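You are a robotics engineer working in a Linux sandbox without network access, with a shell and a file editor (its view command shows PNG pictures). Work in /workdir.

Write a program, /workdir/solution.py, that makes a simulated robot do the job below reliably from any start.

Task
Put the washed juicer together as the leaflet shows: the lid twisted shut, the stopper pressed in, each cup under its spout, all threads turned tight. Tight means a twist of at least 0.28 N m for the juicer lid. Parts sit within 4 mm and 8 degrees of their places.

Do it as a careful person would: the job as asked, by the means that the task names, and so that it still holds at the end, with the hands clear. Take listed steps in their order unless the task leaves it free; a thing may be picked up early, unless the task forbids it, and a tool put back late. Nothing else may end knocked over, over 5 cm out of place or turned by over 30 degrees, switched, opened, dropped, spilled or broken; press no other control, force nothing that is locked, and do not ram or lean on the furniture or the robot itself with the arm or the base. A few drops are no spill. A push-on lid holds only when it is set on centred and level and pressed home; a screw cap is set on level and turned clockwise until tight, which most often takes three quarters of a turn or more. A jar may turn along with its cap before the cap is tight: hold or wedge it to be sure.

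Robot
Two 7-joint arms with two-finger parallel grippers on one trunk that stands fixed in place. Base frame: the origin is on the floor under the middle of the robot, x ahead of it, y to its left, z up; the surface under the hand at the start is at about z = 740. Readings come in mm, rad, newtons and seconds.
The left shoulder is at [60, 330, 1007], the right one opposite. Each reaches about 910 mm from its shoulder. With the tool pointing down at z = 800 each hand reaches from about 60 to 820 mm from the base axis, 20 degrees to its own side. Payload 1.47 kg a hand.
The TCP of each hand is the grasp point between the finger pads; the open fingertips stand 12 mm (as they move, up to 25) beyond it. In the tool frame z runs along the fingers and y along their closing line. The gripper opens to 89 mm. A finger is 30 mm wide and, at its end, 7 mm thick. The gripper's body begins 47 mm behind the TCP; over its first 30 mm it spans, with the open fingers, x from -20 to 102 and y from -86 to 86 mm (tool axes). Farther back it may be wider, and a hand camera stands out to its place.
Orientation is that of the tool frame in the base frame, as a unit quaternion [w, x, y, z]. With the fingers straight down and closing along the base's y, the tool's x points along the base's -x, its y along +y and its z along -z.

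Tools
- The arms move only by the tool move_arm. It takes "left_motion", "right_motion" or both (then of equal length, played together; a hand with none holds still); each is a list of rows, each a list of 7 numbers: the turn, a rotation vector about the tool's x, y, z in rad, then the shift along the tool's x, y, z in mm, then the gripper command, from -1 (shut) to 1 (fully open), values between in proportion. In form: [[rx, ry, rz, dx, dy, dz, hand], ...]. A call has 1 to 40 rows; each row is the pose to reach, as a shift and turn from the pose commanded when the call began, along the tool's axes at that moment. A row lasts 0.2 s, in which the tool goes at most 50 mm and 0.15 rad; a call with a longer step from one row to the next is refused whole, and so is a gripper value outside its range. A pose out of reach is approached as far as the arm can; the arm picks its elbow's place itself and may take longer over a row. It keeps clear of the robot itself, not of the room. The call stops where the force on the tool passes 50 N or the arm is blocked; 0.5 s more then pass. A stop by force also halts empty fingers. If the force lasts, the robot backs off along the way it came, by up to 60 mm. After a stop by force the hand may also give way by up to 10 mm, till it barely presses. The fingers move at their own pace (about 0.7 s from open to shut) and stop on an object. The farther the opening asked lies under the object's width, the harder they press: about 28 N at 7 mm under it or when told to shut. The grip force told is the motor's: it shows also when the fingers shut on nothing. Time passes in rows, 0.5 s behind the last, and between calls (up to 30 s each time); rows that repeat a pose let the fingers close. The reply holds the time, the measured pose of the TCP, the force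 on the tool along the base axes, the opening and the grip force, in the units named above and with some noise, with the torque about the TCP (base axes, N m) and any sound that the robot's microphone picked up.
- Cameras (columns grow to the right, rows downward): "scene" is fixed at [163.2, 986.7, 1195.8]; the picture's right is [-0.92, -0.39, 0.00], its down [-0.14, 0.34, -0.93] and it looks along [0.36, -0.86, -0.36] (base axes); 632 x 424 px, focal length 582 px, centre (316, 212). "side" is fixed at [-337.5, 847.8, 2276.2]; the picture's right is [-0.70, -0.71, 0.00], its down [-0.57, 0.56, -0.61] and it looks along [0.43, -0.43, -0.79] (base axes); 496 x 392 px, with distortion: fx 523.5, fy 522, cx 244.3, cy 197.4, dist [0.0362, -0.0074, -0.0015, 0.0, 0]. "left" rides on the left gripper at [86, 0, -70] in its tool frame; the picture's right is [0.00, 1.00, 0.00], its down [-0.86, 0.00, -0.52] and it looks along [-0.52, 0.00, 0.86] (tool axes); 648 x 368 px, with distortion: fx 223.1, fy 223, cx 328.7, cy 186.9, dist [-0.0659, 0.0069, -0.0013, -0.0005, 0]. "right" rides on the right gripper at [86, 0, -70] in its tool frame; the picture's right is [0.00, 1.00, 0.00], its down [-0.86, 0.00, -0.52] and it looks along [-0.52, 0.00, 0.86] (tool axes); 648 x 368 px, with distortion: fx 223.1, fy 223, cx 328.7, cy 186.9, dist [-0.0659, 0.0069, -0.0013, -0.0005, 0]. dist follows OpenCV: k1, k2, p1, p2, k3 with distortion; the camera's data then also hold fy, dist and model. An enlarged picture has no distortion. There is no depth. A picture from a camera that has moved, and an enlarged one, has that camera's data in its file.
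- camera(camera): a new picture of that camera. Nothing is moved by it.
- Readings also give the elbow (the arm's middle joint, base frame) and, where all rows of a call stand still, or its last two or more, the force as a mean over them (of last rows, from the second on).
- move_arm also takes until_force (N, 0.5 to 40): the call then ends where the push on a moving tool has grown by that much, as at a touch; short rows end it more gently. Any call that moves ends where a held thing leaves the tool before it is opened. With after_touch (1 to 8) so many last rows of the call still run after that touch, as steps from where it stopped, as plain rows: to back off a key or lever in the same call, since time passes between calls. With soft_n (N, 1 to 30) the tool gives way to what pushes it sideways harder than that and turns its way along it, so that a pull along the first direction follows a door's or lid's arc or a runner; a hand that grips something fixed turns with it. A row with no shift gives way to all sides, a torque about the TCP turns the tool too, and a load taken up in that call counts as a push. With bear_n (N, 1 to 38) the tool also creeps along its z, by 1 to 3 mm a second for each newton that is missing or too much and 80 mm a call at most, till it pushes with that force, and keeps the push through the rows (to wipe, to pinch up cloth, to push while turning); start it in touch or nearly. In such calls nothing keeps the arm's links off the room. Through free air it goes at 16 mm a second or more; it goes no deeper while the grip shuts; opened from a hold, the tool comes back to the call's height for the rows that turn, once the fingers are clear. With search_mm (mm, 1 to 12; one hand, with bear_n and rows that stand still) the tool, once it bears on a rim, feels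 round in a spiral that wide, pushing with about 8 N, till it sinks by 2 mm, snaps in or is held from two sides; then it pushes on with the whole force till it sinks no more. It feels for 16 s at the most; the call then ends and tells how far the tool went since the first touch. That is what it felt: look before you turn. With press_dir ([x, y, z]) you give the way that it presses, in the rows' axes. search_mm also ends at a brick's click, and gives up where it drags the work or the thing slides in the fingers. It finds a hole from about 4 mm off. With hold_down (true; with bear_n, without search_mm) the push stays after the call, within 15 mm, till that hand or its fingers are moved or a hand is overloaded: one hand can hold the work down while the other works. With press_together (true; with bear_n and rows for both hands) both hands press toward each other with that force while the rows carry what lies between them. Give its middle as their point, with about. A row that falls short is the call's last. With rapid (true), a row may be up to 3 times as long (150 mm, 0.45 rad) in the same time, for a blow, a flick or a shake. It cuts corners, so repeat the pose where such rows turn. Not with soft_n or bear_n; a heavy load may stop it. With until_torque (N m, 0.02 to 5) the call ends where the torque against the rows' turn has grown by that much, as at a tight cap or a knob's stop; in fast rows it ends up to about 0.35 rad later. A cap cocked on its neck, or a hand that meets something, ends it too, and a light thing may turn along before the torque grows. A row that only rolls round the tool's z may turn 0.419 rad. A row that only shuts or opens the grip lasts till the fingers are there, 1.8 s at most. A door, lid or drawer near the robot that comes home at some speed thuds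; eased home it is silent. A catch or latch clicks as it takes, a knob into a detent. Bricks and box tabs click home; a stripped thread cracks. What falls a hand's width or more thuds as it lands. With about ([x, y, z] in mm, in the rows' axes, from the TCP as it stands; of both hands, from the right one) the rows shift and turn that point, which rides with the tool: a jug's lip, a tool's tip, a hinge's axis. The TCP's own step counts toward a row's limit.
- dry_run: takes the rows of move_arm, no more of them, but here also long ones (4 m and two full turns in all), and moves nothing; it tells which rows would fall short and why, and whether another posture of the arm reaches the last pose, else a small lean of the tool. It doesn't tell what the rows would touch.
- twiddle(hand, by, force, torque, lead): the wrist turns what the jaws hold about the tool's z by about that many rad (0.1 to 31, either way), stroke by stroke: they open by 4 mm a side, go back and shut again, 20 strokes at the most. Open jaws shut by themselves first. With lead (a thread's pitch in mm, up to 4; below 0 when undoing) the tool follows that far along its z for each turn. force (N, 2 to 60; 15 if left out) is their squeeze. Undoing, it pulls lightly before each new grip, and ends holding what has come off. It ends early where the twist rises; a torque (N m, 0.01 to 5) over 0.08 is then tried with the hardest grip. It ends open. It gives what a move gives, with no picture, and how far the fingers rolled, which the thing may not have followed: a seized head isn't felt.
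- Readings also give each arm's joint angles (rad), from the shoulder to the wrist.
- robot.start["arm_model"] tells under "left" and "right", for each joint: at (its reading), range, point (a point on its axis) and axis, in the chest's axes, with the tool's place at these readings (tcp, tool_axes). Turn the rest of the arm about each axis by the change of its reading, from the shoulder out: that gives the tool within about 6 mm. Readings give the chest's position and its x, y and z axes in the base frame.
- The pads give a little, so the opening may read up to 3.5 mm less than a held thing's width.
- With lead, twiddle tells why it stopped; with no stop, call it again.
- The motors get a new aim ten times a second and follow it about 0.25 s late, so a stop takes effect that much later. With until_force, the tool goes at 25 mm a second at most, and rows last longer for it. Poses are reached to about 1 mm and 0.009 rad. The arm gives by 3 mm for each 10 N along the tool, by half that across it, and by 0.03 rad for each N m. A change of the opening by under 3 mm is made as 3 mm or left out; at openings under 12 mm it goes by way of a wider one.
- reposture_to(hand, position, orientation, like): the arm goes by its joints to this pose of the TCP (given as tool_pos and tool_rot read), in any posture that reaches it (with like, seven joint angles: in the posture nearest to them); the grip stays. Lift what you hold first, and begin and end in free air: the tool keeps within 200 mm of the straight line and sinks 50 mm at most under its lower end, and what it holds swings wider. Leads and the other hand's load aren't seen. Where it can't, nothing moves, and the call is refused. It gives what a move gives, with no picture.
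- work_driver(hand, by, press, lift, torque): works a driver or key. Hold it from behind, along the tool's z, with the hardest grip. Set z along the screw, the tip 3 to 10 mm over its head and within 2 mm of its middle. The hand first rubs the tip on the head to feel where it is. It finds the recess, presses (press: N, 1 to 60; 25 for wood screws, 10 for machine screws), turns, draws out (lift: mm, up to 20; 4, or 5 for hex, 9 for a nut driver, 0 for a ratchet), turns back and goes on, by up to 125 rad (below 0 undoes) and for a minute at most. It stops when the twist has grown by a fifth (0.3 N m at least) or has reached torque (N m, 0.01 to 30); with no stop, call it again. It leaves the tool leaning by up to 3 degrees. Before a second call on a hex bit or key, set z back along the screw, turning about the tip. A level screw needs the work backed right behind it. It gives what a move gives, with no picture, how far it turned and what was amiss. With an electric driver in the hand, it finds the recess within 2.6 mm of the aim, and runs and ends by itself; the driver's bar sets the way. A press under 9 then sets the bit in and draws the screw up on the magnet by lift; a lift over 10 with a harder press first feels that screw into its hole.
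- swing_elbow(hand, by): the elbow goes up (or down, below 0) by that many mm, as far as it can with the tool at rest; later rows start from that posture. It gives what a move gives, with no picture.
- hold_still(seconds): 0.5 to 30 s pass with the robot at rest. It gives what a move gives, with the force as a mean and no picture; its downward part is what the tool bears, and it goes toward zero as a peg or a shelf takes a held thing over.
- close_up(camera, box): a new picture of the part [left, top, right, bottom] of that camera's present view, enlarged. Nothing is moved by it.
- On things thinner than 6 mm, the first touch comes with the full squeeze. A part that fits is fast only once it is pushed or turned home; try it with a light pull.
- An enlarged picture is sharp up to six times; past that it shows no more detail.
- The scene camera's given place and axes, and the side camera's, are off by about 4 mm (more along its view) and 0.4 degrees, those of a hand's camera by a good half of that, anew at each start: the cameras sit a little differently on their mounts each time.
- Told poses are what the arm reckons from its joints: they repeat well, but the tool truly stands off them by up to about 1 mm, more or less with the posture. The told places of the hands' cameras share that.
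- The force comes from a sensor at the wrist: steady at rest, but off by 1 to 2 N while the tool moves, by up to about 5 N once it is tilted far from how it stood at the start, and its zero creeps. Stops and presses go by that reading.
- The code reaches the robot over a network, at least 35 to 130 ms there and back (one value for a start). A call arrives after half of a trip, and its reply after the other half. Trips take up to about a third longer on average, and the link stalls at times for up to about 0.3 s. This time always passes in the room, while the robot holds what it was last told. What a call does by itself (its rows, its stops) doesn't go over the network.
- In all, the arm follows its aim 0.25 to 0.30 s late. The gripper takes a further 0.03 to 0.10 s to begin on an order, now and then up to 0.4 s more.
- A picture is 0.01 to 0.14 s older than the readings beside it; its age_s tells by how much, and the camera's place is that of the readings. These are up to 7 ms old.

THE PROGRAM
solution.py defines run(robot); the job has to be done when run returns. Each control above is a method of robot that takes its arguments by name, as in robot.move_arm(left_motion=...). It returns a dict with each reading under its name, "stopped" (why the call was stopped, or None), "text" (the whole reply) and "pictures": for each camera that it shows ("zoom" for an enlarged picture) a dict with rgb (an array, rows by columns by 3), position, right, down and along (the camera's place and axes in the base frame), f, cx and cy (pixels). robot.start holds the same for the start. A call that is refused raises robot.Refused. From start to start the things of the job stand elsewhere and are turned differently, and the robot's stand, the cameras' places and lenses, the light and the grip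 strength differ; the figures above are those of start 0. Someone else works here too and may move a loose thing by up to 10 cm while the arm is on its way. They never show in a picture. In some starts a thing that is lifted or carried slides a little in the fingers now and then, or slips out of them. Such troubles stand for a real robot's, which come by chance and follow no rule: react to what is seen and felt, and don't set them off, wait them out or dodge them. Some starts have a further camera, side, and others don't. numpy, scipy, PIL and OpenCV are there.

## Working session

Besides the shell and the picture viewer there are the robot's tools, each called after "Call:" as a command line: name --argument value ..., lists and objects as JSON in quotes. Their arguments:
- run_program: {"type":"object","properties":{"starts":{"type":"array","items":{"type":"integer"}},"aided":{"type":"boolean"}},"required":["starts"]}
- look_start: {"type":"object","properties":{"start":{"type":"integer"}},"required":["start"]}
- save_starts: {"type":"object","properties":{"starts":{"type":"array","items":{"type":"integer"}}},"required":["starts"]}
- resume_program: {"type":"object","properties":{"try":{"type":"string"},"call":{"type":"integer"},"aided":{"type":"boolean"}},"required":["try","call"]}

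Start 0 reads:
time: 0.0
left_tool_pos: [418.6, 198.7, 1048.3]
left_tool_rot: [0.0, -0.001, 1.0, 0.0]
left_force: [0.0, 0.0, 0.0]
left_ft_torque: [0.0, 0.0, 0.0]
left_opening: 88.8
left_grasp_force: 0.1
left_joint angles: [0.67, -0.344, -0.269, 2.14, -0.093, 1.335, -2.704]
left_elbow: [28.0, 373.0, 1300.1]
right_tool_pos: [341.9, -190.5, 1129.3]
right_tool_rot: [0.0, -0.001, 1.0, 0.0]
right_force: [0.0, 0.0, 0.0]
right_ft_torque: [0.0, 0.0, 0.0]
right_opening: 88.8
right_grasp_force: 0.0
right_joint angles: [1.126, -0.604, -0.436, 2.053, -0.244, 1.646, -2.402]
right_elbow: [25.0, -454.2, 1275.0]
chest position: [0.1, 0.1, 1006.9]
chest axes: [[1.0, 0.0004, 0.0], [-0.0004, 1.0, 0.0], [0.0, 0.0, 1.0]]
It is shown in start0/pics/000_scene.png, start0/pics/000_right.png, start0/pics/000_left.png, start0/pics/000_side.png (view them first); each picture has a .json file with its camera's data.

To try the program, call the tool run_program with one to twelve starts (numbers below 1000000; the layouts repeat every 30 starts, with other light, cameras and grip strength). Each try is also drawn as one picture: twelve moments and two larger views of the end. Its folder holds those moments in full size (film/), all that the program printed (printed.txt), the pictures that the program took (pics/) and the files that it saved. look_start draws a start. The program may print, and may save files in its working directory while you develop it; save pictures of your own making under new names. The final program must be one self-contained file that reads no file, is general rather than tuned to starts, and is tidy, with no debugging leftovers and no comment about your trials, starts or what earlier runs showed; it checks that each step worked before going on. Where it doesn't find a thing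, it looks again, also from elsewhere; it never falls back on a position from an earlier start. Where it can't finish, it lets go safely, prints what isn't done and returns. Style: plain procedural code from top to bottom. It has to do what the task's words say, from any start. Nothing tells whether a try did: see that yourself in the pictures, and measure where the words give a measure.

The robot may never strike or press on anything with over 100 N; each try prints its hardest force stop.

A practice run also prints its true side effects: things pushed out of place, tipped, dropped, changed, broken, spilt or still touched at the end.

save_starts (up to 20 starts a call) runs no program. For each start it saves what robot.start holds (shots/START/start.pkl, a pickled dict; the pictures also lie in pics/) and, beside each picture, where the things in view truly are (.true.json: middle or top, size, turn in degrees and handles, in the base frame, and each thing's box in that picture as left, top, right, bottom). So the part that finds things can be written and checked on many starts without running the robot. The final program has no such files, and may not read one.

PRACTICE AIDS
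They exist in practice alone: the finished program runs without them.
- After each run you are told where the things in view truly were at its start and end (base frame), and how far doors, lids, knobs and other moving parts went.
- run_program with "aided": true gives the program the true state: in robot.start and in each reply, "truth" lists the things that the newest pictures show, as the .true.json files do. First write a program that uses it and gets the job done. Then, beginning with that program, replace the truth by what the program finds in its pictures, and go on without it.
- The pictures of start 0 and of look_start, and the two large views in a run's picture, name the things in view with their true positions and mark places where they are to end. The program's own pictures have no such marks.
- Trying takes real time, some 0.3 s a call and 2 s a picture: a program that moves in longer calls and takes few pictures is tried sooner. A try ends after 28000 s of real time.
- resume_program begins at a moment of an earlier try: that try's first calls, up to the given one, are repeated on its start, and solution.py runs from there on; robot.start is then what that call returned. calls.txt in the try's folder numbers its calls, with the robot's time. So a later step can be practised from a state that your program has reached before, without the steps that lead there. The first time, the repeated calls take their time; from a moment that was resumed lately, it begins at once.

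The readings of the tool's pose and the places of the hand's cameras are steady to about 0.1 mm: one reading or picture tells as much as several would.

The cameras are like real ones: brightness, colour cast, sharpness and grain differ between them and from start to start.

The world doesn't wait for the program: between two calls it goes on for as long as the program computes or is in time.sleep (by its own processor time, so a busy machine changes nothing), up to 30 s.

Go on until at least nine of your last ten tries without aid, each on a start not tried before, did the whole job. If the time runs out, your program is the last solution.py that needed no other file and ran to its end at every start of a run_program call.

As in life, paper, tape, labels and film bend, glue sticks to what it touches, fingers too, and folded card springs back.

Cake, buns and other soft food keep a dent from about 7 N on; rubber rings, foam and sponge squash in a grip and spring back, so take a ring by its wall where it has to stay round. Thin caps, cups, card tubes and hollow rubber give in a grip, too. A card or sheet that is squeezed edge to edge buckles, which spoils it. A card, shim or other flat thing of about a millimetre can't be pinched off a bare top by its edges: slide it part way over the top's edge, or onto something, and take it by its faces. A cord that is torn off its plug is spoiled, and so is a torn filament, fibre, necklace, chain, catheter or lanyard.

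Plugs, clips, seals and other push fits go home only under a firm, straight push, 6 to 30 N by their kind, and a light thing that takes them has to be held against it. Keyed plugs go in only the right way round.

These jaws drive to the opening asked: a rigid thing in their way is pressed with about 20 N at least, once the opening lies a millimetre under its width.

```bash
cd /workdir; ls -laR . | head -50; for f in start0/pics/*.json; do echo $f; cat $f; echo; done; nproc; python3 -V
```

```text
.:
total 16
drwxr-xr-x  4 agent agent 4096 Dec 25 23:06 .
drwxr-xr-x 22 root  root  4096 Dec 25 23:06 ..
drwxr-xr-x  2 agent agent 4096 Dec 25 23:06 pics
drwxr-xr-x  3 agent agent 4096 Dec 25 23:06 start0

./pics:
total 8
drwxr-xr-x 2 agent agent 4096 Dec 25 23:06 .
drwxr-xr-x 4 agent agent 4096 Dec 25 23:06 ..

./start0:
total 12
drwxr-xr-x 3 agent agent 4096 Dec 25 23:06 .
drwxr-xr-x 4 agent agent 4096 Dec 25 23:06 ..
drwxr-xr-x 2 agent agent 4096 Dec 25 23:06 pics

./start0/pics:
total 1372
drwxr-xr-x 2 agent agent   4096 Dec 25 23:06 .
drwxr-xr-x 3 agent agent   4096 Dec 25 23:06 ..
-rw-r--r-- 1 agent agent    272 Jan  1  1970 000_left.json
-rw-r--r-- 1 agent agent 329244 Jan  1  1970 000_left.png
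-rw-r--r-- 1 agent agent    274 Jan  1  1970 000_right.json
-rw-r--r-- 1 agent agent 377992 Jan  1  1970 000_right.png
-rw-r--r-- 1 agent agent    195 Jan  1  1970 000_scene.json
-rw-r--r-- 1 agent agent 382404 Jan  1  1970 000_scene.png
-rw-r--r-- 1 agent agent    274 Jan  1  1970 000_side.json
-rw-r--r-- 1 agent agent 281548 Jan  1  1970 000_side.png
start0/pics/000_left.json
{"position": [332.8, 197.8, 1119.0], "right": [-0.0026, 1.0, 0.0013], "down": [0.8551, 0.0015, 0.5185], "along": [0.5185, 0.0024, -0.8551], "f": 223.1, "cx": 328.7, "cy": 186.9, "fy": 223.0, "dist": [-0.0659, 0.0069, -0.0013, -0.0005, 0], "model": "radial", "age_s": 0.05}
start0/pics/000_right.json
{"position": [256.4, -189.9, 1199.5], "right": [-0.0022, 1.0, 0.0013], "down": [0.8553, 0.0012, 0.5181], "along": [0.5181, 0.0022, -0.8553], "f": 223.1, "cx": 328.7, "cy": 186.9, "fy": 223.0, "dist": [-0.0659, 0.0069, -0.0013, -0.0005, 0], "model": "radial", "age_s": 0.034}
start0/pics/000_scene.json
{"position": [163.2, 986.7, 1195.8], "right": [-0.922, -0.3872, 0.0], "down": [-0.1407, 0.3351, -0.9316], "along": [0.3607, -0.8589, -0.3634], "f": 582.5, "cx": 316.0, "cy": 212.0, "age_s": 0.06}
start0/pics/000_side.json
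{"position": [-337.5, 847.8, 2276.2], "right": [-0.6997, -0.7144, 0.0], "down": [-0.5671, 0.5554, -0.6083], "along": [0.4346, -0.4256, -0.7937], "f": 523.5, "cx": 244.3, "cy": 197.4, "fy": 522.0, "dist": [0.0362, -0.0074, -0.0015, 0.0, 0], "model": "radial", "age_s": 0.071}
2
Python 3.13.15
```

View /workdir/start0/pics/000_scene.png

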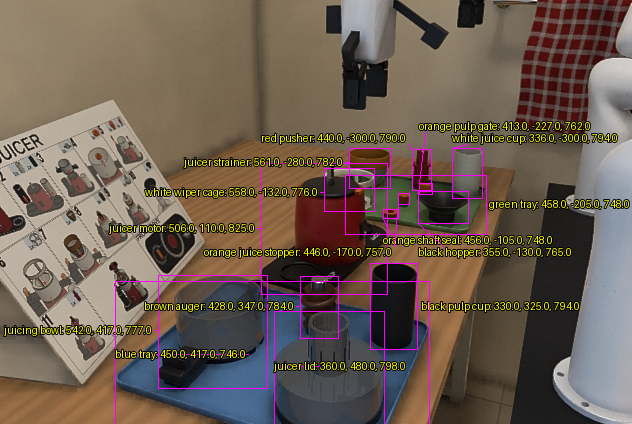

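View /workdir/start0/pics/000_right.png

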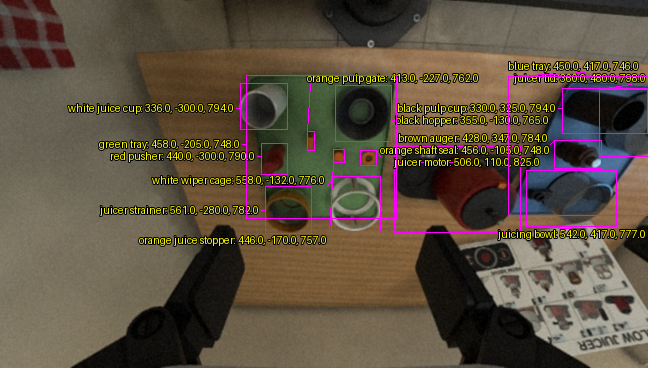

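View /workdir/start0/pics/000_left.png

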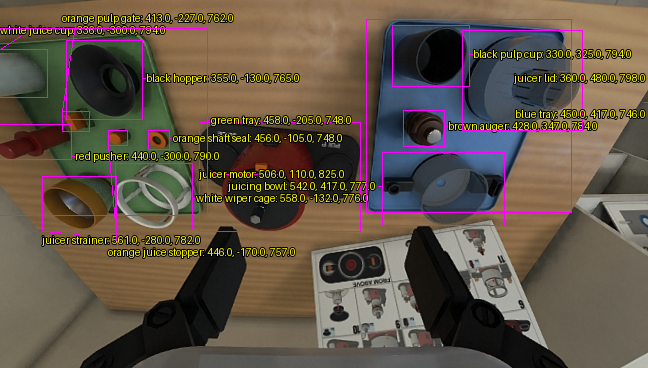

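View /workdir/start0/pics/000_side.png

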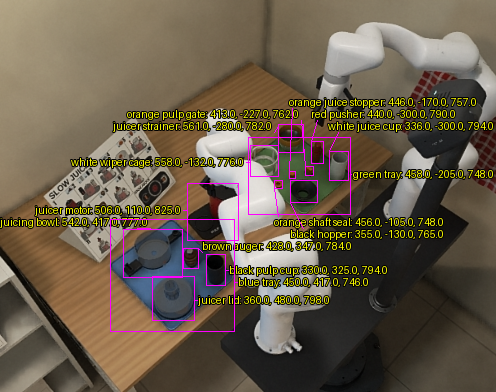

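Call:
save_starts --starts '[0,1,2,3,4,5,6,7,8,9,10,11,12,13,14,15,16,17,18,19]'

```text
shots/0: start.pkl, pics/000_scene.true.json, pics/000_right.true.json, pics/000_left.true.json, pics/000_side.true.json
shots/1: start.pkl, pics/000_scene.true.json, pics/000_right.true.json, pics/000_left.true.json, pics/000_side.true.json
shots/2: start.pkl, pics/000_scene.true.json, pics/000_right.true.json, pics/000_left.true.json, pics/000_side.true.json
shots/3: start.pkl, pics/000_scene.true.json, pics/000_right.true.json, pics/000_left.true.json, pics/000_side.true.json
shots/4: start.pkl, pics/000_scene.true.json, pics/000_right.true.json, pics/000_left.true.json, pics/000_side.true.json
shots/5: start.pkl, pics/000_scene.true.json, pics/000_right.true.json, pics/000_left.true.json, pics/000_side.true.json
shots/6: start.pkl, pics/000_scene.true.json, pics/000_right.true.json, pics/000_left.true.json, pics/000_side.true.json
shots/7: start.pkl, pics/000_scene.true.json, pics/000_right.true.json, pics/000_left.true.json, pics/000_side.true.json
shots/8: start.pkl, pics/000_scene.true.json, pics/000_right.true.json, pics/000_left.true.json, pics/000_side.true.json
shots/9: start.pkl, pics/000_scene.true.json, pics/000_right.true.json, pics/000_left.true.json, pics/000_side.true.json
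shots/10: start.pkl, pics/000_scene.true.json, pics/000_right.true.json, pics/000_left.true.json, pics/000_side.true.json
shots/11: start.pkl, pics/000_scene.true.json, pics/000_right.true.json, pics/000_left.true.json, pics/000_side.true.json
shots/12: start.pkl, pics/000_scene.true.json, pics/000_right.true.json, pics/000_left.true.json, pics/000_side.true.json
shots/13: start.pkl, pics/000_scene.true.json, pics/000_right.true.json, pics/000_left.true.json, pics/000_side.true.json
shots/14: start.pkl, pics/000_scene.true.json, pics/000_right.true.json, pics/000_left.true.json, pics/000_side.true.json
shots/15: start.pkl, pics/000_scene.true.json, pics/000_right.true.json, pics/000_left.true.json, pics/000_side.true.json
shots/16: start.pkl, pics/000_scene.true.json, pics/000_right.true.json, pics/000_left.true.json, pics/000_side.true.json
shots/17: start.pkl, pics/000_scene.true.json, pics/000_right.true.json, pics/000_left.true.json, pics/000_side.true.json
shots/18: start.pkl, pics/000_scene.true.json, pics/000_right.true.json, pics/000_left.true.json, pics/000_side.true.json
shots/19: start.pkl, pics/000_scene.true.json, pics/000_right.true.json, pics/000_left.true.json, pics/000_side.true.json
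```

```bash
cd /workdir; ls shots shots/0 shots/0/*; cat shots/0/pics/*scene.true.json
```

```text
shots/0/start.pkl

shots:
0
1
10
11
12
13
14
15
16
17
18
19
2
3
4
5
6
7
8
9

shots/0:
pics
start.pkl

shots/0/pics:
000_left.json
000_left.png
000_left.true.json
000_right.json
000_right.png
000_right.true.json
000_scene.json
000_scene.png
000_scene.true.json
000_side.json
000_side.png
000_side.true.json
{"time_s": 0.0, "things": [{"name": "juicer motor", "centre": [506.0, 110.0, 825.0], "size": [290.0, 132.0, 170.0], "yaw": -96.0, "tilt": 0, "foot_top_z": [740.0, 910.0], "box": [261, 163, 387, 294]}, {"name": "black pulp cup", "centre": [330.0, 325.0, 794.0], "size": [58.0, 58.0, 100.0], "yaw": -90.0, "tilt": 0, "foot_top_z": [744.0, 844.0], "box": [370, 263, 417, 349]}, {"name": "white juice cup", "centre": [336.0, -300.0, 794.0], "size": [58.0, 58.0, 100.0], "yaw": -90.0, "tilt": 0, "foot_top_z": [744.0, 844.0], "box": [452, 148, 482, 198]}, {"name": "juicing bowl", "centre": [542.0, 417.0, 777.0], "size": [230.0, 115.0, 66.0], "yaw": -90.0, "tilt": 0, "foot_top_z": [744.0, 810.0], "box": [158, 275, 267, 388]}, {"name": "orange shaft seal", "centre": [456.0, -105.0, 748.0], "size": [30.0, 32.0, 9.0], "yaw": -90.0, "tilt": 0, "foot_top_z": [744.0, 753.0], "box": [383, 209, 398, 218]}, {"name": "white wiper cage", "centre": [558.0, -132.0, 776.0], "size": [107.0, 108.0, 65.0], "yaw": -90.0, "tilt": 0, "foot_top_z": [744.0, 809.0], "box": [324, 168, 374, 211]}, {"name": "juicer strainer", "centre": [561.0, -280.0, 782.0], "size": [96.0, 96.0, 76.0], "yaw": -90.0, "tilt": 0, "foot_top_z": [744.0, 820.0], "box": [349, 148, 390, 188]}, {"name": "brown auger", "centre": [428.0, 347.0, 784.0], "size": [50.0, 50.0, 81.0], "yaw": -90.0, "tilt": 0, "foot_top_z": [744.0, 825.0], "box":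 [300, 276, 338, 338]}, {"name": "black hopper", "centre": [355.0, -130.0, 765.0], "size": [98.0, 98.0, 42.0], "yaw": -90.0, "tilt": 0, "foot_top_z": [744.0, 786.0], "box": [418, 191, 468, 223]}, {"name": "red pusher", "centre": [440.0, -300.0, 790.0], "size": [44.0, 44.0, 92.0], "yaw": -90.0, "tilt": 0, "foot_top_z": [744.0, 836.0], "box": [412, 149, 431, 190]}, {"name": "orange pulp gate", "centre": [413.0, -227.0, 762.0], "size": [12.0, 26.0, 36.0], "yaw": -90.0, "tilt": 0, "foot_top_z": [744.0, 780.0], "box": [419, 183, 432, 194]}, {"name": "juicer lid", "centre": [360.0, 480.0, 798.0], "size": [123.0, 123.0, 108.0], "yaw": -90.0, "tilt": 0, "foot_top_z": [744.0, 852.0], "box": [274, 311, 384, 424]}, {"name": "orange juice stopper", "centre": [446.0, -170.0, 757.0], "size": [22.0, 22.0, 26.0], "yaw": -90.0, "tilt": 0, "foot_top_z": [744.0, 770.0], "box": [398, 193, 409, 204]}, {"name": "blue tray", "centre": [450.0, 417.0, 746.0], "size": [275.0, 330.0, 12.0], "yaw": -90.0, "tilt": 0, "foot_top_z": [740.0, 752.0], "box": [115, 281, 429, 424]}, {"name": "green tray", "centre": [458.0, -205.0, 748.0], "size": [275.0, 330.0, 16.0], "yaw": -90.0, "tilt": 0, "foot_top_z": [740.0, 756.0], "box": [345, 175, 486, 234]}]}
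```

```bash
cd /workdir; cat > lst.py <<'E'
import json,pickle,glob,sys
import numpy as np
for s in range(int(sys.argv[1]),int(sys.argv[2])):
    th={}
    for f in glob.glob(f'shots/{s}/pics/*.true.json'):
        for t in json.load(open(f))['things']: th[t['name']]=t
    st=pickle.load(open(f'shots/{s}/start.pkl','rb'))
    print('START',s,st['left_tool_pos'],st['right_tool_pos'],st['chest position'],list(st['pictures']))
    for n in sorted(th):
        t=th[n]; print('   %-22s'%n,t['centre'],t['size'],t['yaw'],t['tilt'],t['foot_top_z'])
E
python3 lst.py 0 8; python3 -c "
import pickle
st=pickle.load(open('shots/0/start.pkl','rb'))
for k,v in st.items():
    if k!='pictures': print(k,v)
for k,v in st['pictures'].items(): print(k,{a:b for a,b in v.items() if a!='rgb'})
"
```

```text
START 0 [418.6, 198.7, 1048.3] [341.9, -190.5, 1129.3] [0.1, 0.1, 1006.9] ['scene', 'right', 'left', 'side']
   black hopper           [355.0, -130.0, 765.0] [98.0, 98.0, 42.0] -90.0 0 [744.0, 786.0]
   black pulp cup         [330.0, 325.0, 794.0] [58.0, 58.0, 100.0] -90.0 0 [744.0, 844.0]
   blue tray              [450.0, 417.0, 746.0] [275.0, 330.0, 12.0] -90.0 0 [740.0, 752.0]
   brown auger            [428.0, 347.0, 784.0] [50.0, 50.0, 81.0] -90.0 0 [744.0, 825.0]
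   green tray             [458.0, -205.0, 748.0] [275.0, 330.0, 16.0] -90.0 0 [740.0, 756.0]
   juicer lid             [360.0, 480.0, 798.0] [123.0, 123.0, 108.0] -90.0 0 [744.0, 852.0]
   juicer motor           [506.0, 110.0, 825.0] [290.0, 132.0, 170.0] -96.0 0 [740.0, 910.0]
   juicer strainer        [561.0, -280.0, 782.0] [96.0, 96.0, 76.0] -90.0 0 [744.0, 820.0]
   juicing bowl           [542.0, 417.0, 777.0] [230.0, 115.0, 66.0] -90.0 0 [744.0, 810.0]
   orange juice stopper   [446.0, -170.0, 757.0] [22.0, 22.0, 26.0] -90.0 0 [744.0, 770.0]
   orange pulp gate       [413.0, -227.0, 762.0] [12.0, 26.0, 36.0] -90.0 0 [744.0, 780.0]
   orange shaft seal      [456.0, -105.0, 748.0] [30.0, 32.0, 9.0] -90.0 0 [744.0, 753.0]
   red pusher             [440.0, -300.0, 790.0] [44.0, 44.0, 92.0] -90.0 0 [744.0, 836.0]
   white juice cup        [336.0, -300.0, 794.0] [58.0, 58.0, 100.0] -90.0 0 [744.0, 844.0]
   white wiper cage       [558.0, -132.0, 776.0] [107.0, 108.0, 65.0] -90.0 0 [744.0, 809.0]
START 1 [377.3, 104.6, 1130.1] [395.4, -242.5, 1049.8] [-0.1, 0.1, 1007.2] ['scene', 'right', 'left', 'side']
   black hopper           [505.0, -230.0, 765.0] [98.0, 98.0, 42.0] -90.0 0 [744.0, 786.0]
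   black pulp cup         [488.0, 233.0, 794.0] [58.0, 58.0, 100.0] -90.0 0 [744.0, 844.0]
   brown auger            [586.0, 255.0, 784.0] [50.0, 50.0, 81.0] -90.0 0 [744.0, 825.0]
   green tray             [608.0, -305.0, 748.0] [275.0, 330.0, 16.0] -90.0 0 [740.0, 756.0]
   juicer lid             [518.0, 388.0, 798.0] [123.0, 123.0, 108.0] -90.0 0 [744.0, 852.0]
   juicer motor           [652.0, 21.0, 825.0] [290.0, 132.0, 170.0] -93.0 0 [740.0, 910.0]
   juicer strainer        [711.0, -380.0, 782.0] [96.0, 96.0, 76.0] -90.0 0 [744.0, 820.0]
   juicing bowl           [700.0, 325.0, 777.0] [230.0, 115.0, 66.0] -90.0 0 [744.0, 810.0]
   orange juice stopper   [596.0, -270.0, 757.0] [22.0, 22.0, 26.0] -90.0 0 [744.0, 770.0]
   orange pulp gate       [563.0, -327.0, 762.0] [12.0, 26.0, 36.0] -90.0 0 [744.0, 780.0]
   orange shaft seal      [606.0, -205.0, 748.0] [30.0, 32.0, 9.0] -90.0 0 [744.0, 753.0]
   red pusher             [590.0, -400.0, 790.0] [44.0, 44.0, 92.0] -90.0 0 [744.0, 836.0]
   white juice cup        [486.0, -400.0, 794.0] [58.0, 58.0, 100.0] -90.0 0 [744.0, 844.0]
   white wiper cage       [708.0, -232.0, 776.0] [107.0, 108.0, 65.0] -90.0 0 [744.0, 809.0]
START 2 [430.5, 168.4, 1032.3] [404.6, -224.6, 1085.1] [-0.1, 0.1, 1007.1] ['scene', 'right', 'left', 'side']
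   black hopper           [405.0, -130.0, 765.0] [98.0, 98.0, 42.0] -90.0 0 [744.0, 786.0]
   black pulp cup         [388.0, 333.0, 794.0] [58.0, 58.0, 100.0] -90.0 0 [744.0, 844.0]
   blue tray              [508.0, 425.0, 746.0] [275.0, 330.0, 12.0] -90.0 0 [740.0, 752.0]
   brown auger            [486.0, 355.0, 784.0] [50.0, 50.0, 81.0] -90.0 0 [744.0, 825.0]
   green tray             [508.0, -205.0, 748.0] [275.0, 330.0, 16.0] -90.0 0 [740.0, 756.0]
   juicer lid             [418.0, 488.0, 798.0] [123.0, 123.0, 108.0] -90.0 0 [744.0, 852.0]
   juicer motor           [549.0, 118.0, 825.0] [290.0, 132.0, 170.0] -88.0 0 [740.0, 910.0]
   juicer strainer        [611.0, -280.0, 782.0] [96.0, 96.0, 76.0] -90.0 0 [744.0, 820.0]
   juicing bowl           [600.0, 425.0, 777.0] [230.0, 115.0, 66.0] -90.0 0 [744.0, 810.0]
   orange juice stopper   [496.0, -170.0, 757.0] [22.0, 22.0, 26.0] -90.0 0 [744.0, 770.0]
   orange pulp gate       [463.0, -227.0, 762.0] [12.0, 26.0, 36.0] -90.0 0 [744.0, 780.0]
   orange shaft seal      [506.0, -105.0, 748.0] [30.0, 32.0, 9.0] -90.0 0 [744.0, 753.0]
   red pusher             [490.0, -300.0, 790.0] [44.0, 44.0, 92.0] -90.0 0 [744.0, 836.0]
   white juice cup        [386.0, -300.0, 794.0] [58.0, 58.0, 100.0] -90.0 0 [744.0, 844.0]
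   white wiper cage       [608.0, -132.0, 776.0] [107.0, 108.0, 65.0] -90.0 0 [744.0, 809.0]
START 3 [443.5, 133.4, 1053.6] [400.1, -232.4, 1092.4] [-0.0, 0.1, 1006.9] ['scene', 'right', 'left', 'side']
   black hopper           [405.0, -180.0, 765.0] [98.0, 98.0, 42.0] -90.0 0 [744.0, 786.0]
   black pulp cup         [397.0, 277.0, 794.0] [58.0, 58.0, 100.0] -87.0 0 [744.0, 844.0]
   blue tray              [512.0, 375.0, 746.0] [275.0, 330.0, 12.0] -87.0 0 [740.0, 752.0]
   brown auger            [494.0, 304.0, 784.0] [50.0, 50.0, 81.0] -87.0 0 [744.0, 825.0]
   green tray             [508.0, -255.0, 748.0] [275.0, 330.0, 16.0] -90.0 0 [740.0, 756.0]
   juicer lid             [419.0, 433.0, 798.0] [123.0, 123.0, 108.0] -87.0 0 [744.0, 852.0]
   juicer motor           [544.0, 48.0, 825.0] [290.0, 132.0, 170.0] -87.0 0 [740.0, 910.0]
   juicer strainer        [611.0, -330.0, 782.0] [96.0, 96.0, 76.0] -90.0 0 [744.0, 820.0]
   juicing bowl           [604.0, 380.0, 777.0] [230.0, 115.0, 66.0] -87.0 0 [744.0, 810.0]
   orange juice stopper   [496.0, -220.0, 757.0] [22.0, 22.0, 26.0] -90.0 0 [744.0, 770.0]
   orange pulp gate       [463.0, -277.0, 762.0] [12.0, 26.0, 36.0] -90.0 0 [744.0, 780.0]
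   orange shaft seal      [506.0, -155.0, 748.0] [30.0, 32.0, 9.0] -90.0 0 [744.0, 753.0]
   red pusher             [490.0, -350.0, 790.0] [44.0, 44.0, 92.0] -90.0 0 [744.0, 836.0]
   white juice cup        [386.0, -350.0, 794.0] [58.0, 58.0, 100.0] -90.0 0 [744.0, 844.0]
   white wiper cage       [608.0, -182.0, 776.0] [107.0, 108.0, 65.0] -90.0 0 [744.0, 809.0]
START 4 [437.1, 153.1, 1062.5] [398.8, -234.7, 1045.8] [-0.0, 0.1, 1007.0] ['scene', 'right', 'left', 'side']
   black hopper           [455.0, -180.0, 765.0] [98.0, 98.0, 42.0] -90.0 0 [744.0, 786.0]
   black pulp cup         [421.0, 281.0, 794.0] [58.0, 58.0, 100.0] -90.0 0 [744.0, 844.0]
   blue tray              [541.0, 373.0, 746.0] [275.0, 330.0, 12.0] -90.0 0 [740.0, 752.0]
   brown auger            [519.0, 303.0, 784.0] [50.0, 50.0, 81.0] -90.0 0 [744.0, 825.0]
   green tray             [558.0, -255.0, 748.0] [275.0, 330.0, 16.0] -90.0 0 [740.0, 756.0]
   juicer lid             [451.0, 436.0, 798.0] [123.0, 123.0, 108.0] -90.0 0 [744.0, 852.0]
   juicer motor           [592.0, 61.0, 825.0] [290.0, 132.0, 170.0] -87.0 0 [740.0, 910.0]
   juicer strainer        [661.0, -330.0, 782.0] [96.0, 96.0, 76.0] -90.0 0 [744.0, 820.0]
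   juicing bowl           [633.0, 373.0, 777.0] [230.0, 115.0, 66.0] -90.0 0 [744.0, 810.0]
   orange juice stopper   [546.0, -220.0, 757.0] [22.0, 22.0, 26.0] -90.0 0 [744.0, 770.0]
   orange pulp gate       [513.0, -277.0, 762.0] [12.0, 26.0, 36.0] -90.0 0 [744.0, 780.0]
   orange shaft seal      [556.0, -155.0, 748.0] [30.0, 32.0, 9.0] -90.0 0 [744.0, 753.0]
   red pusher             [540.0, -350.0, 790.0] [44.0, 44.0, 92.0] -90.0 0 [744.0, 836.0]
   white juice cup        [436.0, -350.0, 794.0] [58.0, 58.0, 100.0] -90.0 0 [744.0, 844.0]
   white wiper cage       [658.0, -182.0, 776.0] [107.0, 108.0, 65.0] -90.0 0 [744.0, 809.0]
START 5 [365.7, 141.4, 1119.0] [435.1, -158.9, 1049.3] [0.1, -0.0, 1007.1] ['scene', 'right', 'left', 'side']
   black hopper           [505.0, -130.0, 765.0] [98.0, 98.0, 42.0] -90.0 0 [744.0, 786.0]
   black pulp cup         [489.0, 326.0, 794.0] [58.0, 58.0, 100.0] -92.0 0 [744.0, 844.0]
   brown auger            [588.0, 344.0, 784.0] [50.0, 50.0, 81.0] -92.0 0 [744.0, 825.0]
   green tray             [608.0, -205.0, 748.0] [275.0, 330.0, 16.0] -90.0 0 [740.0, 756.0]
   juicer lid             [525.0, 480.0, 798.0] [123.0, 123.0, 108.0] -92.0 0 [744.0, 852.0]
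   juicer motor           [651.0, 103.0, 825.0] [290.0, 132.0, 170.0] -92.0 0 [740.0, 910.0]
   juicer strainer        [711.0, -280.0, 782.0] [96.0, 96.0, 76.0] -90.0 0 [744.0, 820.0]
   juicing bowl           [704.0, 410.0, 777.0] [230.0, 115.0, 66.0] -92.0 0 [744.0, 810.0]
   orange juice stopper   [596.0, -170.0, 757.0] [22.0, 22.0, 26.0] -90.0 0 [744.0, 770.0]
   orange pulp gate       [563.0, -227.0, 762.0] [12.0, 26.0, 36.0] -90.0 0 [744.0, 780.0]
   orange shaft seal      [606.0, -105.0, 748.0] [30.0, 32.0, 9.0] -90.0 0 [744.0, 753.0]
   red pusher             [590.0, -300.0, 790.0] [44.0, 44.0, 92.0] -90.0 0 [744.0, 836.0]
   white juice cup        [486.0, -300.0, 794.0] [58.0, 58.0, 100.0] -90.0 0 [744.0, 844.0]
   white wiper cage       [708.0, -132.0, 776.0] [107.0, 108.0, 65.0] -90.0 0 [744.0, 809.0]
START 6 [369.7, 129.0, 1085.4] [436.1, -154.5, 1068.9] [-0.1, 0.2, 1007.0] ['scene', 'right', 'left', 'side']
   black hopper           [505.0, -130.0, 765.0] [98.0, 98.0, 42.0] -90.0 0 [744.0, 786.0]
   black pulp cup         [475.0, 329.0, 794.0] [58.0, 58.0, 100.0] -90.0 0 [744.0, 844.0]
   brown auger            [573.0, 351.0, 784.0] [50.0, 50.0, 81.0] -90.0 0 [744.0, 825.0]
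   green tray             [608.0, -205.0, 748.0] [275.0, 330.0, 16.0] -90.0 0 [740.0, 756.0]
   juicer lid             [505.0, 484.0, 798.0] [123.0, 123.0, 108.0] -90.0 0 [744.0, 852.0]
   juicer motor           [646.0, 104.0, 825.0] [290.0, 132.0, 170.0] -99.0 0 [740.0, 910.0]
   juicer strainer        [711.0, -280.0, 782.0] [96.0, 96.0, 76.0] -90.0 0 [744.0, 820.0]
   juicing bowl           [687.0, 421.0, 777.0] [230.0, 115.0, 66.0] -90.0 0 [744.0, 810.0]
   orange juice stopper   [596.0, -170.0, 757.0] [22.0, 22.0, 26.0] -90.0 0 [744.0, 770.0]
   orange pulp gate       [563.0, -227.0, 762.0] [12.0, 26.0, 36.0] -90.0 0 [744.0, 780.0]
   orange shaft seal      [606.0, -105.0, 748.0] [30.0, 32.0, 9.0] -90.0 0 [744.0, 753.0]
   red pusher             [590.0, -300.0, 790.0] [44.0, 44.0, 92.0] -90.0 0 [744.0, 836.0]
   white juice cup        [486.0, -300.0, 794.0] [58.0, 58.0, 100.0] -90.0 0 [744.0, 844.0]
   white wiper cage       [708.0, -132.0, 776.0] [107.0, 108.0, 65.0] -90.0 0 [744.0, 809.0]
START 7 [473.9, 130.4, 1044.6] [394.7, -240.9, 1063.6] [0.0, -0.2, 1007.1] ['scene', 'right', 'left', 'side']
   black hopper           [505.0, -230.0, 765.0] [98.0, 98.0, 42.0] -90.0 0 [744.0, 786.0]
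   black pulp cup         [492.0, 231.0, 794.0] [58.0, 58.0, 100.0] -91.0 0 [744.0, 844.0]
   blue tray              [613.0, 322.0, 746.0] [275.0, 330.0, 12.0] -91.0 0 [740.0, 752.0]
   brown auger            [590.0, 252.0, 784.0] [50.0, 50.0, 81.0] -91.0 0 [744.0, 825.0]
   green tray             [608.0, -305.0, 748.0] [275.0, 330.0, 16.0] -90.0 0 [740.0, 756.0]
   juicer lid             [524.0, 386.0, 798.0] [123.0, 123.0, 108.0] -91.0 0 [744.0, 852.0]
   juicer motor           [646.0, 14.0, 825.0] [290.0, 132.0, 170.0] -85.0 0 [740.0, 910.0]
   juicer strainer        [711.0, -380.0, 782.0] [96.0, 96.0, 76.0] -90.0 0 [744.0, 820.0]
   juicing bowl           [705.0, 320.0, 777.0] [230.0, 115.0, 66.0] -91.0 0 [744.0, 810.0]
   orange juice stopper   [596.0, -270.0, 757.0] [22.0, 22.0, 26.0] -90.0 0 [744.0, 770.0]
   orange pulp gate       [563.0, -327.0, 762.0] [12.0, 26.0, 36.0] -90.0 0 [744.0, 780.0]
   orange shaft seal      [606.0, -205.0, 748.0] [30.0, 32.0, 9.0] -90.0 0 [744.0, 753.0]
   red pusher             [590.0, -400.0, 790.0] [44.0, 44.0, 92.0] -90.0 0 [744.0, 836.0]
   white juice cup        [486.0, -400.0, 794.0] [58.0, 58.0, 100.0] -90.0 0 [744.0, 844.0]
   white wiper cage       [708.0, -232.0, 776.0] [107.0, 108.0, 65.0] -90.0 0 [744.0, 809.0]
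stopped None
text time: 0.0
left_tool_pos: [418.6, 198.7, 1048.3]
left_tool_rot: [0.0, -0.001, 1.0, 0.0]
left_force: [0.0, 0.0, 0.0]
left_ft_torque: [0.0, 0.0, 0.0]
left_opening: 88.8
left_grasp_force: 0.1
left_joint angles: [0.67, -0.344, -0.269, 2.14, -0.093, 1.335, -2.704]
left_elbow: [28.0, 373.0, 1300.1]
right_tool_pos: [341.9, -190.5, 1129.3]
right_tool_rot: [0.0, -0.001, 1.0, 0.0]
right_force: [0.0, 0.0, 0.0]
right_ft_torque: [0.0, 0.0, 0.0]
right_opening: 88.8
right_grasp_force: 0.0
right_joint angles: [1.126, -0.604, -0.436, 2.053, -0.244, 1.646, -2.402]
right_elbow: [25.0, -454.2, 1275.0]
chest position: [0.1, 0.1, 1006.9]
chest axes: [[1.0, 0.0004, 0.0], [-0.0004, 1.0, 0.0], [0.0, 0.0, 1.0]]
time 0.0
left_tool_pos [418.6, 198.7, 1048.3]
left_tool_rot [0.0, -0.001, 1.0, 0.0]
left_force [0.0, 0.0, 0.0]
left_ft_torque [0.0, 0.0, 0.0]
left_opening 88.8
left_grasp_force 0.1
left_joint angles [0.67, -0.344, -0.269, 2.14, -0.093, 1.335, -2.704]
left_elbow [28.0, 373.0, 1300.1]
right_tool_pos [341.9, -190.5, 1129.3]
right_tool_rot [0.0, -0.001, 1.0, 0.0]
right_force [0.0, 0.0, 0.0]
right_ft_torque [0.0, 0.0, 0.0]
right_opening 88.8
right_grasp_force 0.0
right_joint angles [1.126, -0.604, -0.436, 2.053, -0.244, 1.646, -2.402]
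right_elbow [25.0, -454.2, 1275.0]
chest position [0.1, 0.1, 1006.9]
chest axes [[1.0, 0.0004, 0.0], [-0.0004, 1.0, 0.0], [0.0, 0.0, 1.0]]
arm_model {'left': {'at': [0.66951, -0.34435, -0.2693, 2.13977, -0.09268, 1.33518, -2.70352], 'range': [[-3.05433, 3.05433], [-2.02458, 2.05949], [-3.05433, 3.05433], [-0.05236, 3.15905], [-3.05433, 3.05433], [-1.65806, 3.10669], [-3.05433, 3.05433]], 'point': [[60.0, 330.0, 0.0], [60.0, 330.0, 0.0], [-17.6, 391.4, 275.8], [28.4, 372.8, 292.9], [349.6, 230.7, 288.2], [349.6, 230.7, 288.2], [418.5, 198.6, 191.2]], 'axis': [[0.0, 0.0, -1.0], [0.6206, 0.7842, 0.0], [0.2648, -0.2095, -0.9413], [0.4018, 0.9113, -0.0898], [-0.8812, 0.4115, 0.2329], [0.4232, 0.9061, 0.0002], [-0.0006, 0.0001, 1.0]], 'slides': [False, False, False, False, False, False, False], 'tcp': [418.6, 198.5, 41.4], 'tool_axes': [[-1.0, -0.0012, -0.0006], [-0.0012, 1.0, -0.0001], [0.0006, -0.0001, -1.0]]}, 'right': {'at': [1.12574, -0.60423, -0.43703, 2.05163, -0.24365, 1.64672, -2.40245], 'range': [[-3.05433, 3.05433], [-2.02458, 2.05949], [-3.05433, 3.05433], [-0.05236, 3.15905], [-3.05433, 3.05433], [-1.65806, 3.10669], [-3.05433, 3.05433]], 'point': [[60.0, -330.0, 0.0], [60.0, -330.0, 0.0], [-11.7, -480.3, 241.1], [25.2, -454.5, 268.1], [285.8, -241.9, 369.1], [285.8, -241.9, 369.1], [342.0, -190.6, 272.1]], 'axis': [[0.0, 0.0, 1.0], [-0.9026, 0.4305, 0.0], [-0.2446, -0.5128, 0.8229], [-0.6678, 0.7044, 0.2405], [0.7364, 0.6723, 0.0758], [-0.6742, 0.7385, -0.0001], [0.0, -0.0001, -1.0]], 'slides': [False, False, False, False, False, False, False], 'tcp': [342.0, -190.7, 122.3], 'tool_axes': [[-1.0, -0.0007, 0.0], [-0.0007, 1.0, -0.0001], [0.0, -0.0001, -1.0]]}}
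scene {'position': array([ 163.2,  986.7, 1195.8]), 'right': array([-0.922 , -0.3872,  0.    ]), 'down': array([-0.1407,  0.3351, -0.9316]), 'along': array([ 0.3607, -0.8589, -0.3634]), 'f': 582.5, 'cx': 316.0, 'cy': 212.0, 'age_s': 0.06}
right {'position': array([ 256.4, -189.9, 1199.5]), 'right': array([-0.0022,  1.    ,  0.0013]), 'down': array([0.8553, 0.0012, 0.5181]), 'along': array([ 0.5181,  0.0022, -0.8553]), 'f': 223.1, 'cx': 328.7, 'cy': 186.9, 'fy': 223.0, 'dist': array([-0.0659,  0.0069, -0.0013, -0.0005,  0.    ]), 'model': 'radial', 'age_s': 0.034}
left {'position': array([ 332.8,  197.8, 1119. ]), 'right': array([-0.0026,  1.    ,  0.0013]), 'down': array([0.8551, 0.0015, 0.5185]), 'along': array([ 0.5185,  0.0024, -0.8551]), 'f': 223.1, 'cx': 328.7, 'cy': 186.9, 'fy': 223.0, 'dist': array([-0.0659,  0.0069, -0.0013, -0.0005,  0.    ]), 'model': 'radial', 'age_s': 0.05}
side {'position': array([-337.5,  847.8, 2276.2]), 'right': array([-0.6997, -0.7144,  0.    ]), 'down': array([-0.5671,  0.5554, -0.6083]), 'along': array([ 0.4346, -0.4256, -0.7937]), 'f': 523.5, 'cx': 244.3, 'cy': 197.4, 'fy': 522.0, 'dist': array([ 0.0362, -0.0074, -0.0015,  0.    ,  0.    ]), 'model': 'radial', 'age_s': 0.071}
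```

Call:
save_starts --starts '[20,21,22,23,24,25,26,27,28,29]'

```text
shots/20: start.pkl, pics/000_scene.true.json, pics/000_right.true.json, pics/000_left.true.json, pics/000_side.true.json
shots/21: start.pkl, pics/000_scene.true.json, pics/000_right.true.json, pics/000_left.true.json, pics/000_side.true.json
shots/22: start.pkl, pics/000_scene.true.json, pics/000_right.true.json, pics/000_left.true.json, pics/000_side.true.json
shots/23: start.pkl, pics/000_scene.true.json, pics/000_right.true.json, pics/000_left.true.json, pics/000_side.true.json
shots/24: start.pkl, pics/000_scene.true.json, pics/000_right.true.json, pics/000_left.true.json, pics/000_side.true.json
shots/25: start.pkl, pics/000_scene.true.json, pics/000_right.true.json, pics/000_left.true.json, pics/000_side.true.json
shots/26: start.pkl, pics/000_scene.true.json, pics/000_right.true.json, pics/000_left.true.json, pics/000_side.true.json
shots/27: start.pkl, pics/000_scene.true.json, pics/000_right.true.json, pics/000_left.true.json, pics/000_side.true.json
shots/28: start.pkl, pics/000_scene.true.json, pics/000_right.true.json, pics/000_left.true.json, pics/000_side.true.json
shots/29: start.pkl, pics/000_scene.true.json, pics/000_right.true.json, pics/000_left.true.json, pics/000_side.true.json
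```

```bash
cd /workdir; cat > lst2.py <<'E'
import json,pickle,glob,sys
import numpy as np
for s in range(30):
    th={}
    for f in glob.glob(f'shots/{s}/pics/*.true.json'):
        for t in json.load(open(f))['things']: th[t['name']]=t
    st=pickle.load(open(f'shots/{s}/start.pkl','rb'))
    print(s,len(th),len(st['pictures']),' '.join('%s %s %d|'%(n.split()[-1],[int(c) for c in th[n]['centre']],th[n]['yaw']) for n in ['juicer motor','juicing bowl','juicer lid','green tray','white juice cup','orange pulp gate'] if n in th))
E
python3 lst2.py
python3 -c "
from PIL import Image
im=Image.new('RGB',(632*3,424*4))
for i,s in enumerate([0,1,2,3,8,9,10,11,12,13,14,15]):
    im.paste(Image.open(f'shots/{s}/pics/000_scene.png'),((i%3)*632,(i//3)*424))
im.save('m.png')
"
```

```text
0 15 4 motor [506, 110, 825] -96| bowl [542, 417, 777] -90| lid [360, 480, 798] -90| tray [458, -205, 748] -90| cup [336, -300, 794] -90| gate [413, -227, 762] -90|
1 14 4 motor [652, 21, 825] -93| bowl [700, 325, 777] -90| lid [518, 388, 798] -90| tray [608, -305, 748] -90| cup [486, -400, 794] -90| gate [563, -327, 762] -90|
2 15 4 motor [549, 118, 825] -88| bowl [600, 425, 777] -90| lid [418, 488, 798] -90| tray [508, -205, 748] -90| cup [386, -300, 794] -90| gate [463, -227, 762] -90|
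3 15 4 motor [544, 48, 825] -87| bowl [604, 380, 777] -87| lid [419, 433, 798] -87| tray [508, -255, 748] -90| cup [386, -350, 794] -90| gate [463, -277, 762] -90|
4 15 4 motor [592, 61, 825] -87| bowl [633, 373, 777] -90| lid [451, 436, 798] -90| tray [558, -255, 748] -90| cup [436, -350, 794] -90| gate [513, -277, 762] -90|
5 14 4 motor [651, 103, 825] -92| bowl [704, 410, 777] -92| lid [525, 480, 798] -92| tray [608, -205, 748] -90| cup [486, -300, 794] -90| gate [563, -227, 762] -90|
6 14 4 motor [646, 104, 825] -99| bowl [687, 421, 777] -90| lid [505, 484, 798] -90| tray [608, -205, 748] -90| cup [486, -300, 794] -90| gate [563, -227, 762] -90|
7 15 4 motor [646, 14, 825] -85| bowl [705, 320, 777] -91| lid [524, 386, 798] -91| tray [608, -305, 748] -90| cup [486, -400, 794] -90| gate [563, -327, 762] -90|
8 14 4 motor [539, 115, 825] -85| bowl [606, 423, 777] -91| lid [425, 490, 798] -91| tray [508, -205, 748] -90| cup [386, -300, 794] -90| gate [463, -227, 762] -90|
9 16 4 motor [546, 21, 825] -92| bowl [600, 325, 777] -90| lid [418, 388, 798] -90| tray [508, -305, 748] -90| cup [386, -400, 794] -90| gate [463, -327, 762] -90|
10 14 4 motor [638, 100, 825] -93| bowl [696, 412, 777] -88| lid [512, 470, 798] -88| tray [608, -205, 748] -90| cup [486, -300, 794] -90| gate [563, -227, 762] -90|
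11 16 4 motor [644, 101, 825] -92| bowl [700, 425, 777] -90| lid [518, 488, 798] -90| tray [608, -205, 748] -90| cup [486, -300, 794] -90| gate [563, -227, 762] -90|
12 16 4 motor [546, -30, 825] -89| bowl [600, 275, 777] -90| lid [418, 338, 798] -90| tray [514, -354, 748] -93| cup [387, -443, 794] -93| gate [468, -374, 762] -93|
13 14 4 motor [606, -3, 825] -89| bowl [660, 306, 777] -90| lid [478, 370, 798] -90| tray [558, -305, 748] -90| cup [436, -400, 794] -90| gate [513, -327, 762] -90|
14 15 4 motor [553, 66, 825] -85| bowl [600, 375, 777] -90| lid [418, 438, 798] -90| tray [508, -255, 748] -90| cup [386, -350, 794] -90| gate [463, -277, 762] -90|
15 14 4 motor [605, 63, 825] -88| bowl [651, 376, 777] -89| lid [468, 437, 798] -89| tray [558, -255, 748] -90| cup [436, -350, 794] -90| gate [513, -277, 762] -90|
16 15 4 motor [546, 99, 825] -86| bowl [600, 425, 777] -90| lid [418, 488, 798] -90| tray [508, -205, 748] -90| cup [386, -300, 794] -90| gate [463, -227, 762] -90|
17 15 4 motor [657, 61, 825] -74| bowl [700, 375, 777] -90| lid [518, 438, 798] -90| tray [608, -255, 748] -90| cup [486, -350, 794] -90| gate [563, -277, 762] -90|
18 14 4 motor [642, 69, 825] -85| bowl [700, 375, 777] -90| lid [518, 438, 798] -90| cup [486, -350, 794] -90| gate [563, -277, 762] -90|
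19 14 4 motor [541, 106, 825] -94| bowl [605, 419, 777] -90| lid [424, 483, 798] -90| tray [508, -205, 748] -90| cup [386, -300, 794] -90| gate [463, -227, 762] -90|
20 15 4 motor [599, 127, 825] -90| bowl [650, 425, 777] -90| lid [468, 488, 798] -90| tray [563, -214, 748] -95| cup [433, -297, 794] -95| gate [516, -231, 762] -95|
21 14 4 motor [602, 109, 825] -89| bowl [658, 419, 777] -91| lid [477, 485, 798] -91| tray [562, -211, 748] -91| cup [439, -304, 794] -91| gate [517, -232, 762] -91|
22 14 4 motor [492, 162, 825] -86| bowl [550, 475, 777] -90| lid [368, 538, 798] -90| tray [458, -155, 748] -90| cup [336, -250, 794] -90| gate [413, -177, 762] -90|
23 14 4 motor [592, 52, 825] -89| bowl [655, 370, 777] -91| lid [475, 437, 798] -91| tray [558, -255, 748] -90| cup [436, -350, 794] -90| gate [513, -277, 762] -90|
24 15 4 motor [550, -33, 825] -92| bowl [600, 275, 777] -90| lid [418, 338, 798] -90| tray [508, -355, 748] -90| cup [386, -450, 794] -90| gate [463, -377, 762] -90|
25 14 4 motor [590, 12, 825] -84| bowl [650, 325, 777] -90| lid [468, 388, 798] -90| tray [558, -305, 748] -90| cup [436, -400, 794] -90| gate [513, -327, 762] -90|
26 14 4 motor [542, 104, 825] -81| bowl [597, 418, 777] -91| lid [416, 483, 798] -91| tray [508, -205, 748] -90| cup [386, -300, 794] -90| gate [463, -227, 762] -90|
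27 15 4 motor [656, 5, 825] -93| bowl [700, 325, 777] -90| lid [518, 388, 798] -90| tray [608, -305, 748] -90| cup [486, -400, 794] -90| gate [563, -327, 762] -90|
28 14 4 motor [641, 169, 825] -84| bowl [700, 475, 777] -90| lid [518, 538, 798] -90| tray [608, -155, 748] -90| cup [486, -250, 794] -90| gate [563, -177, 762] -90|
29 15 4 motor [542, 56, 825] -88| bowl [587, 370, 777] -88| lid [402, 426, 798] -88| tray [508, -255, 748] -90| cup [386, -350, 794] -90| gate [463, -277, 762] -90|
```

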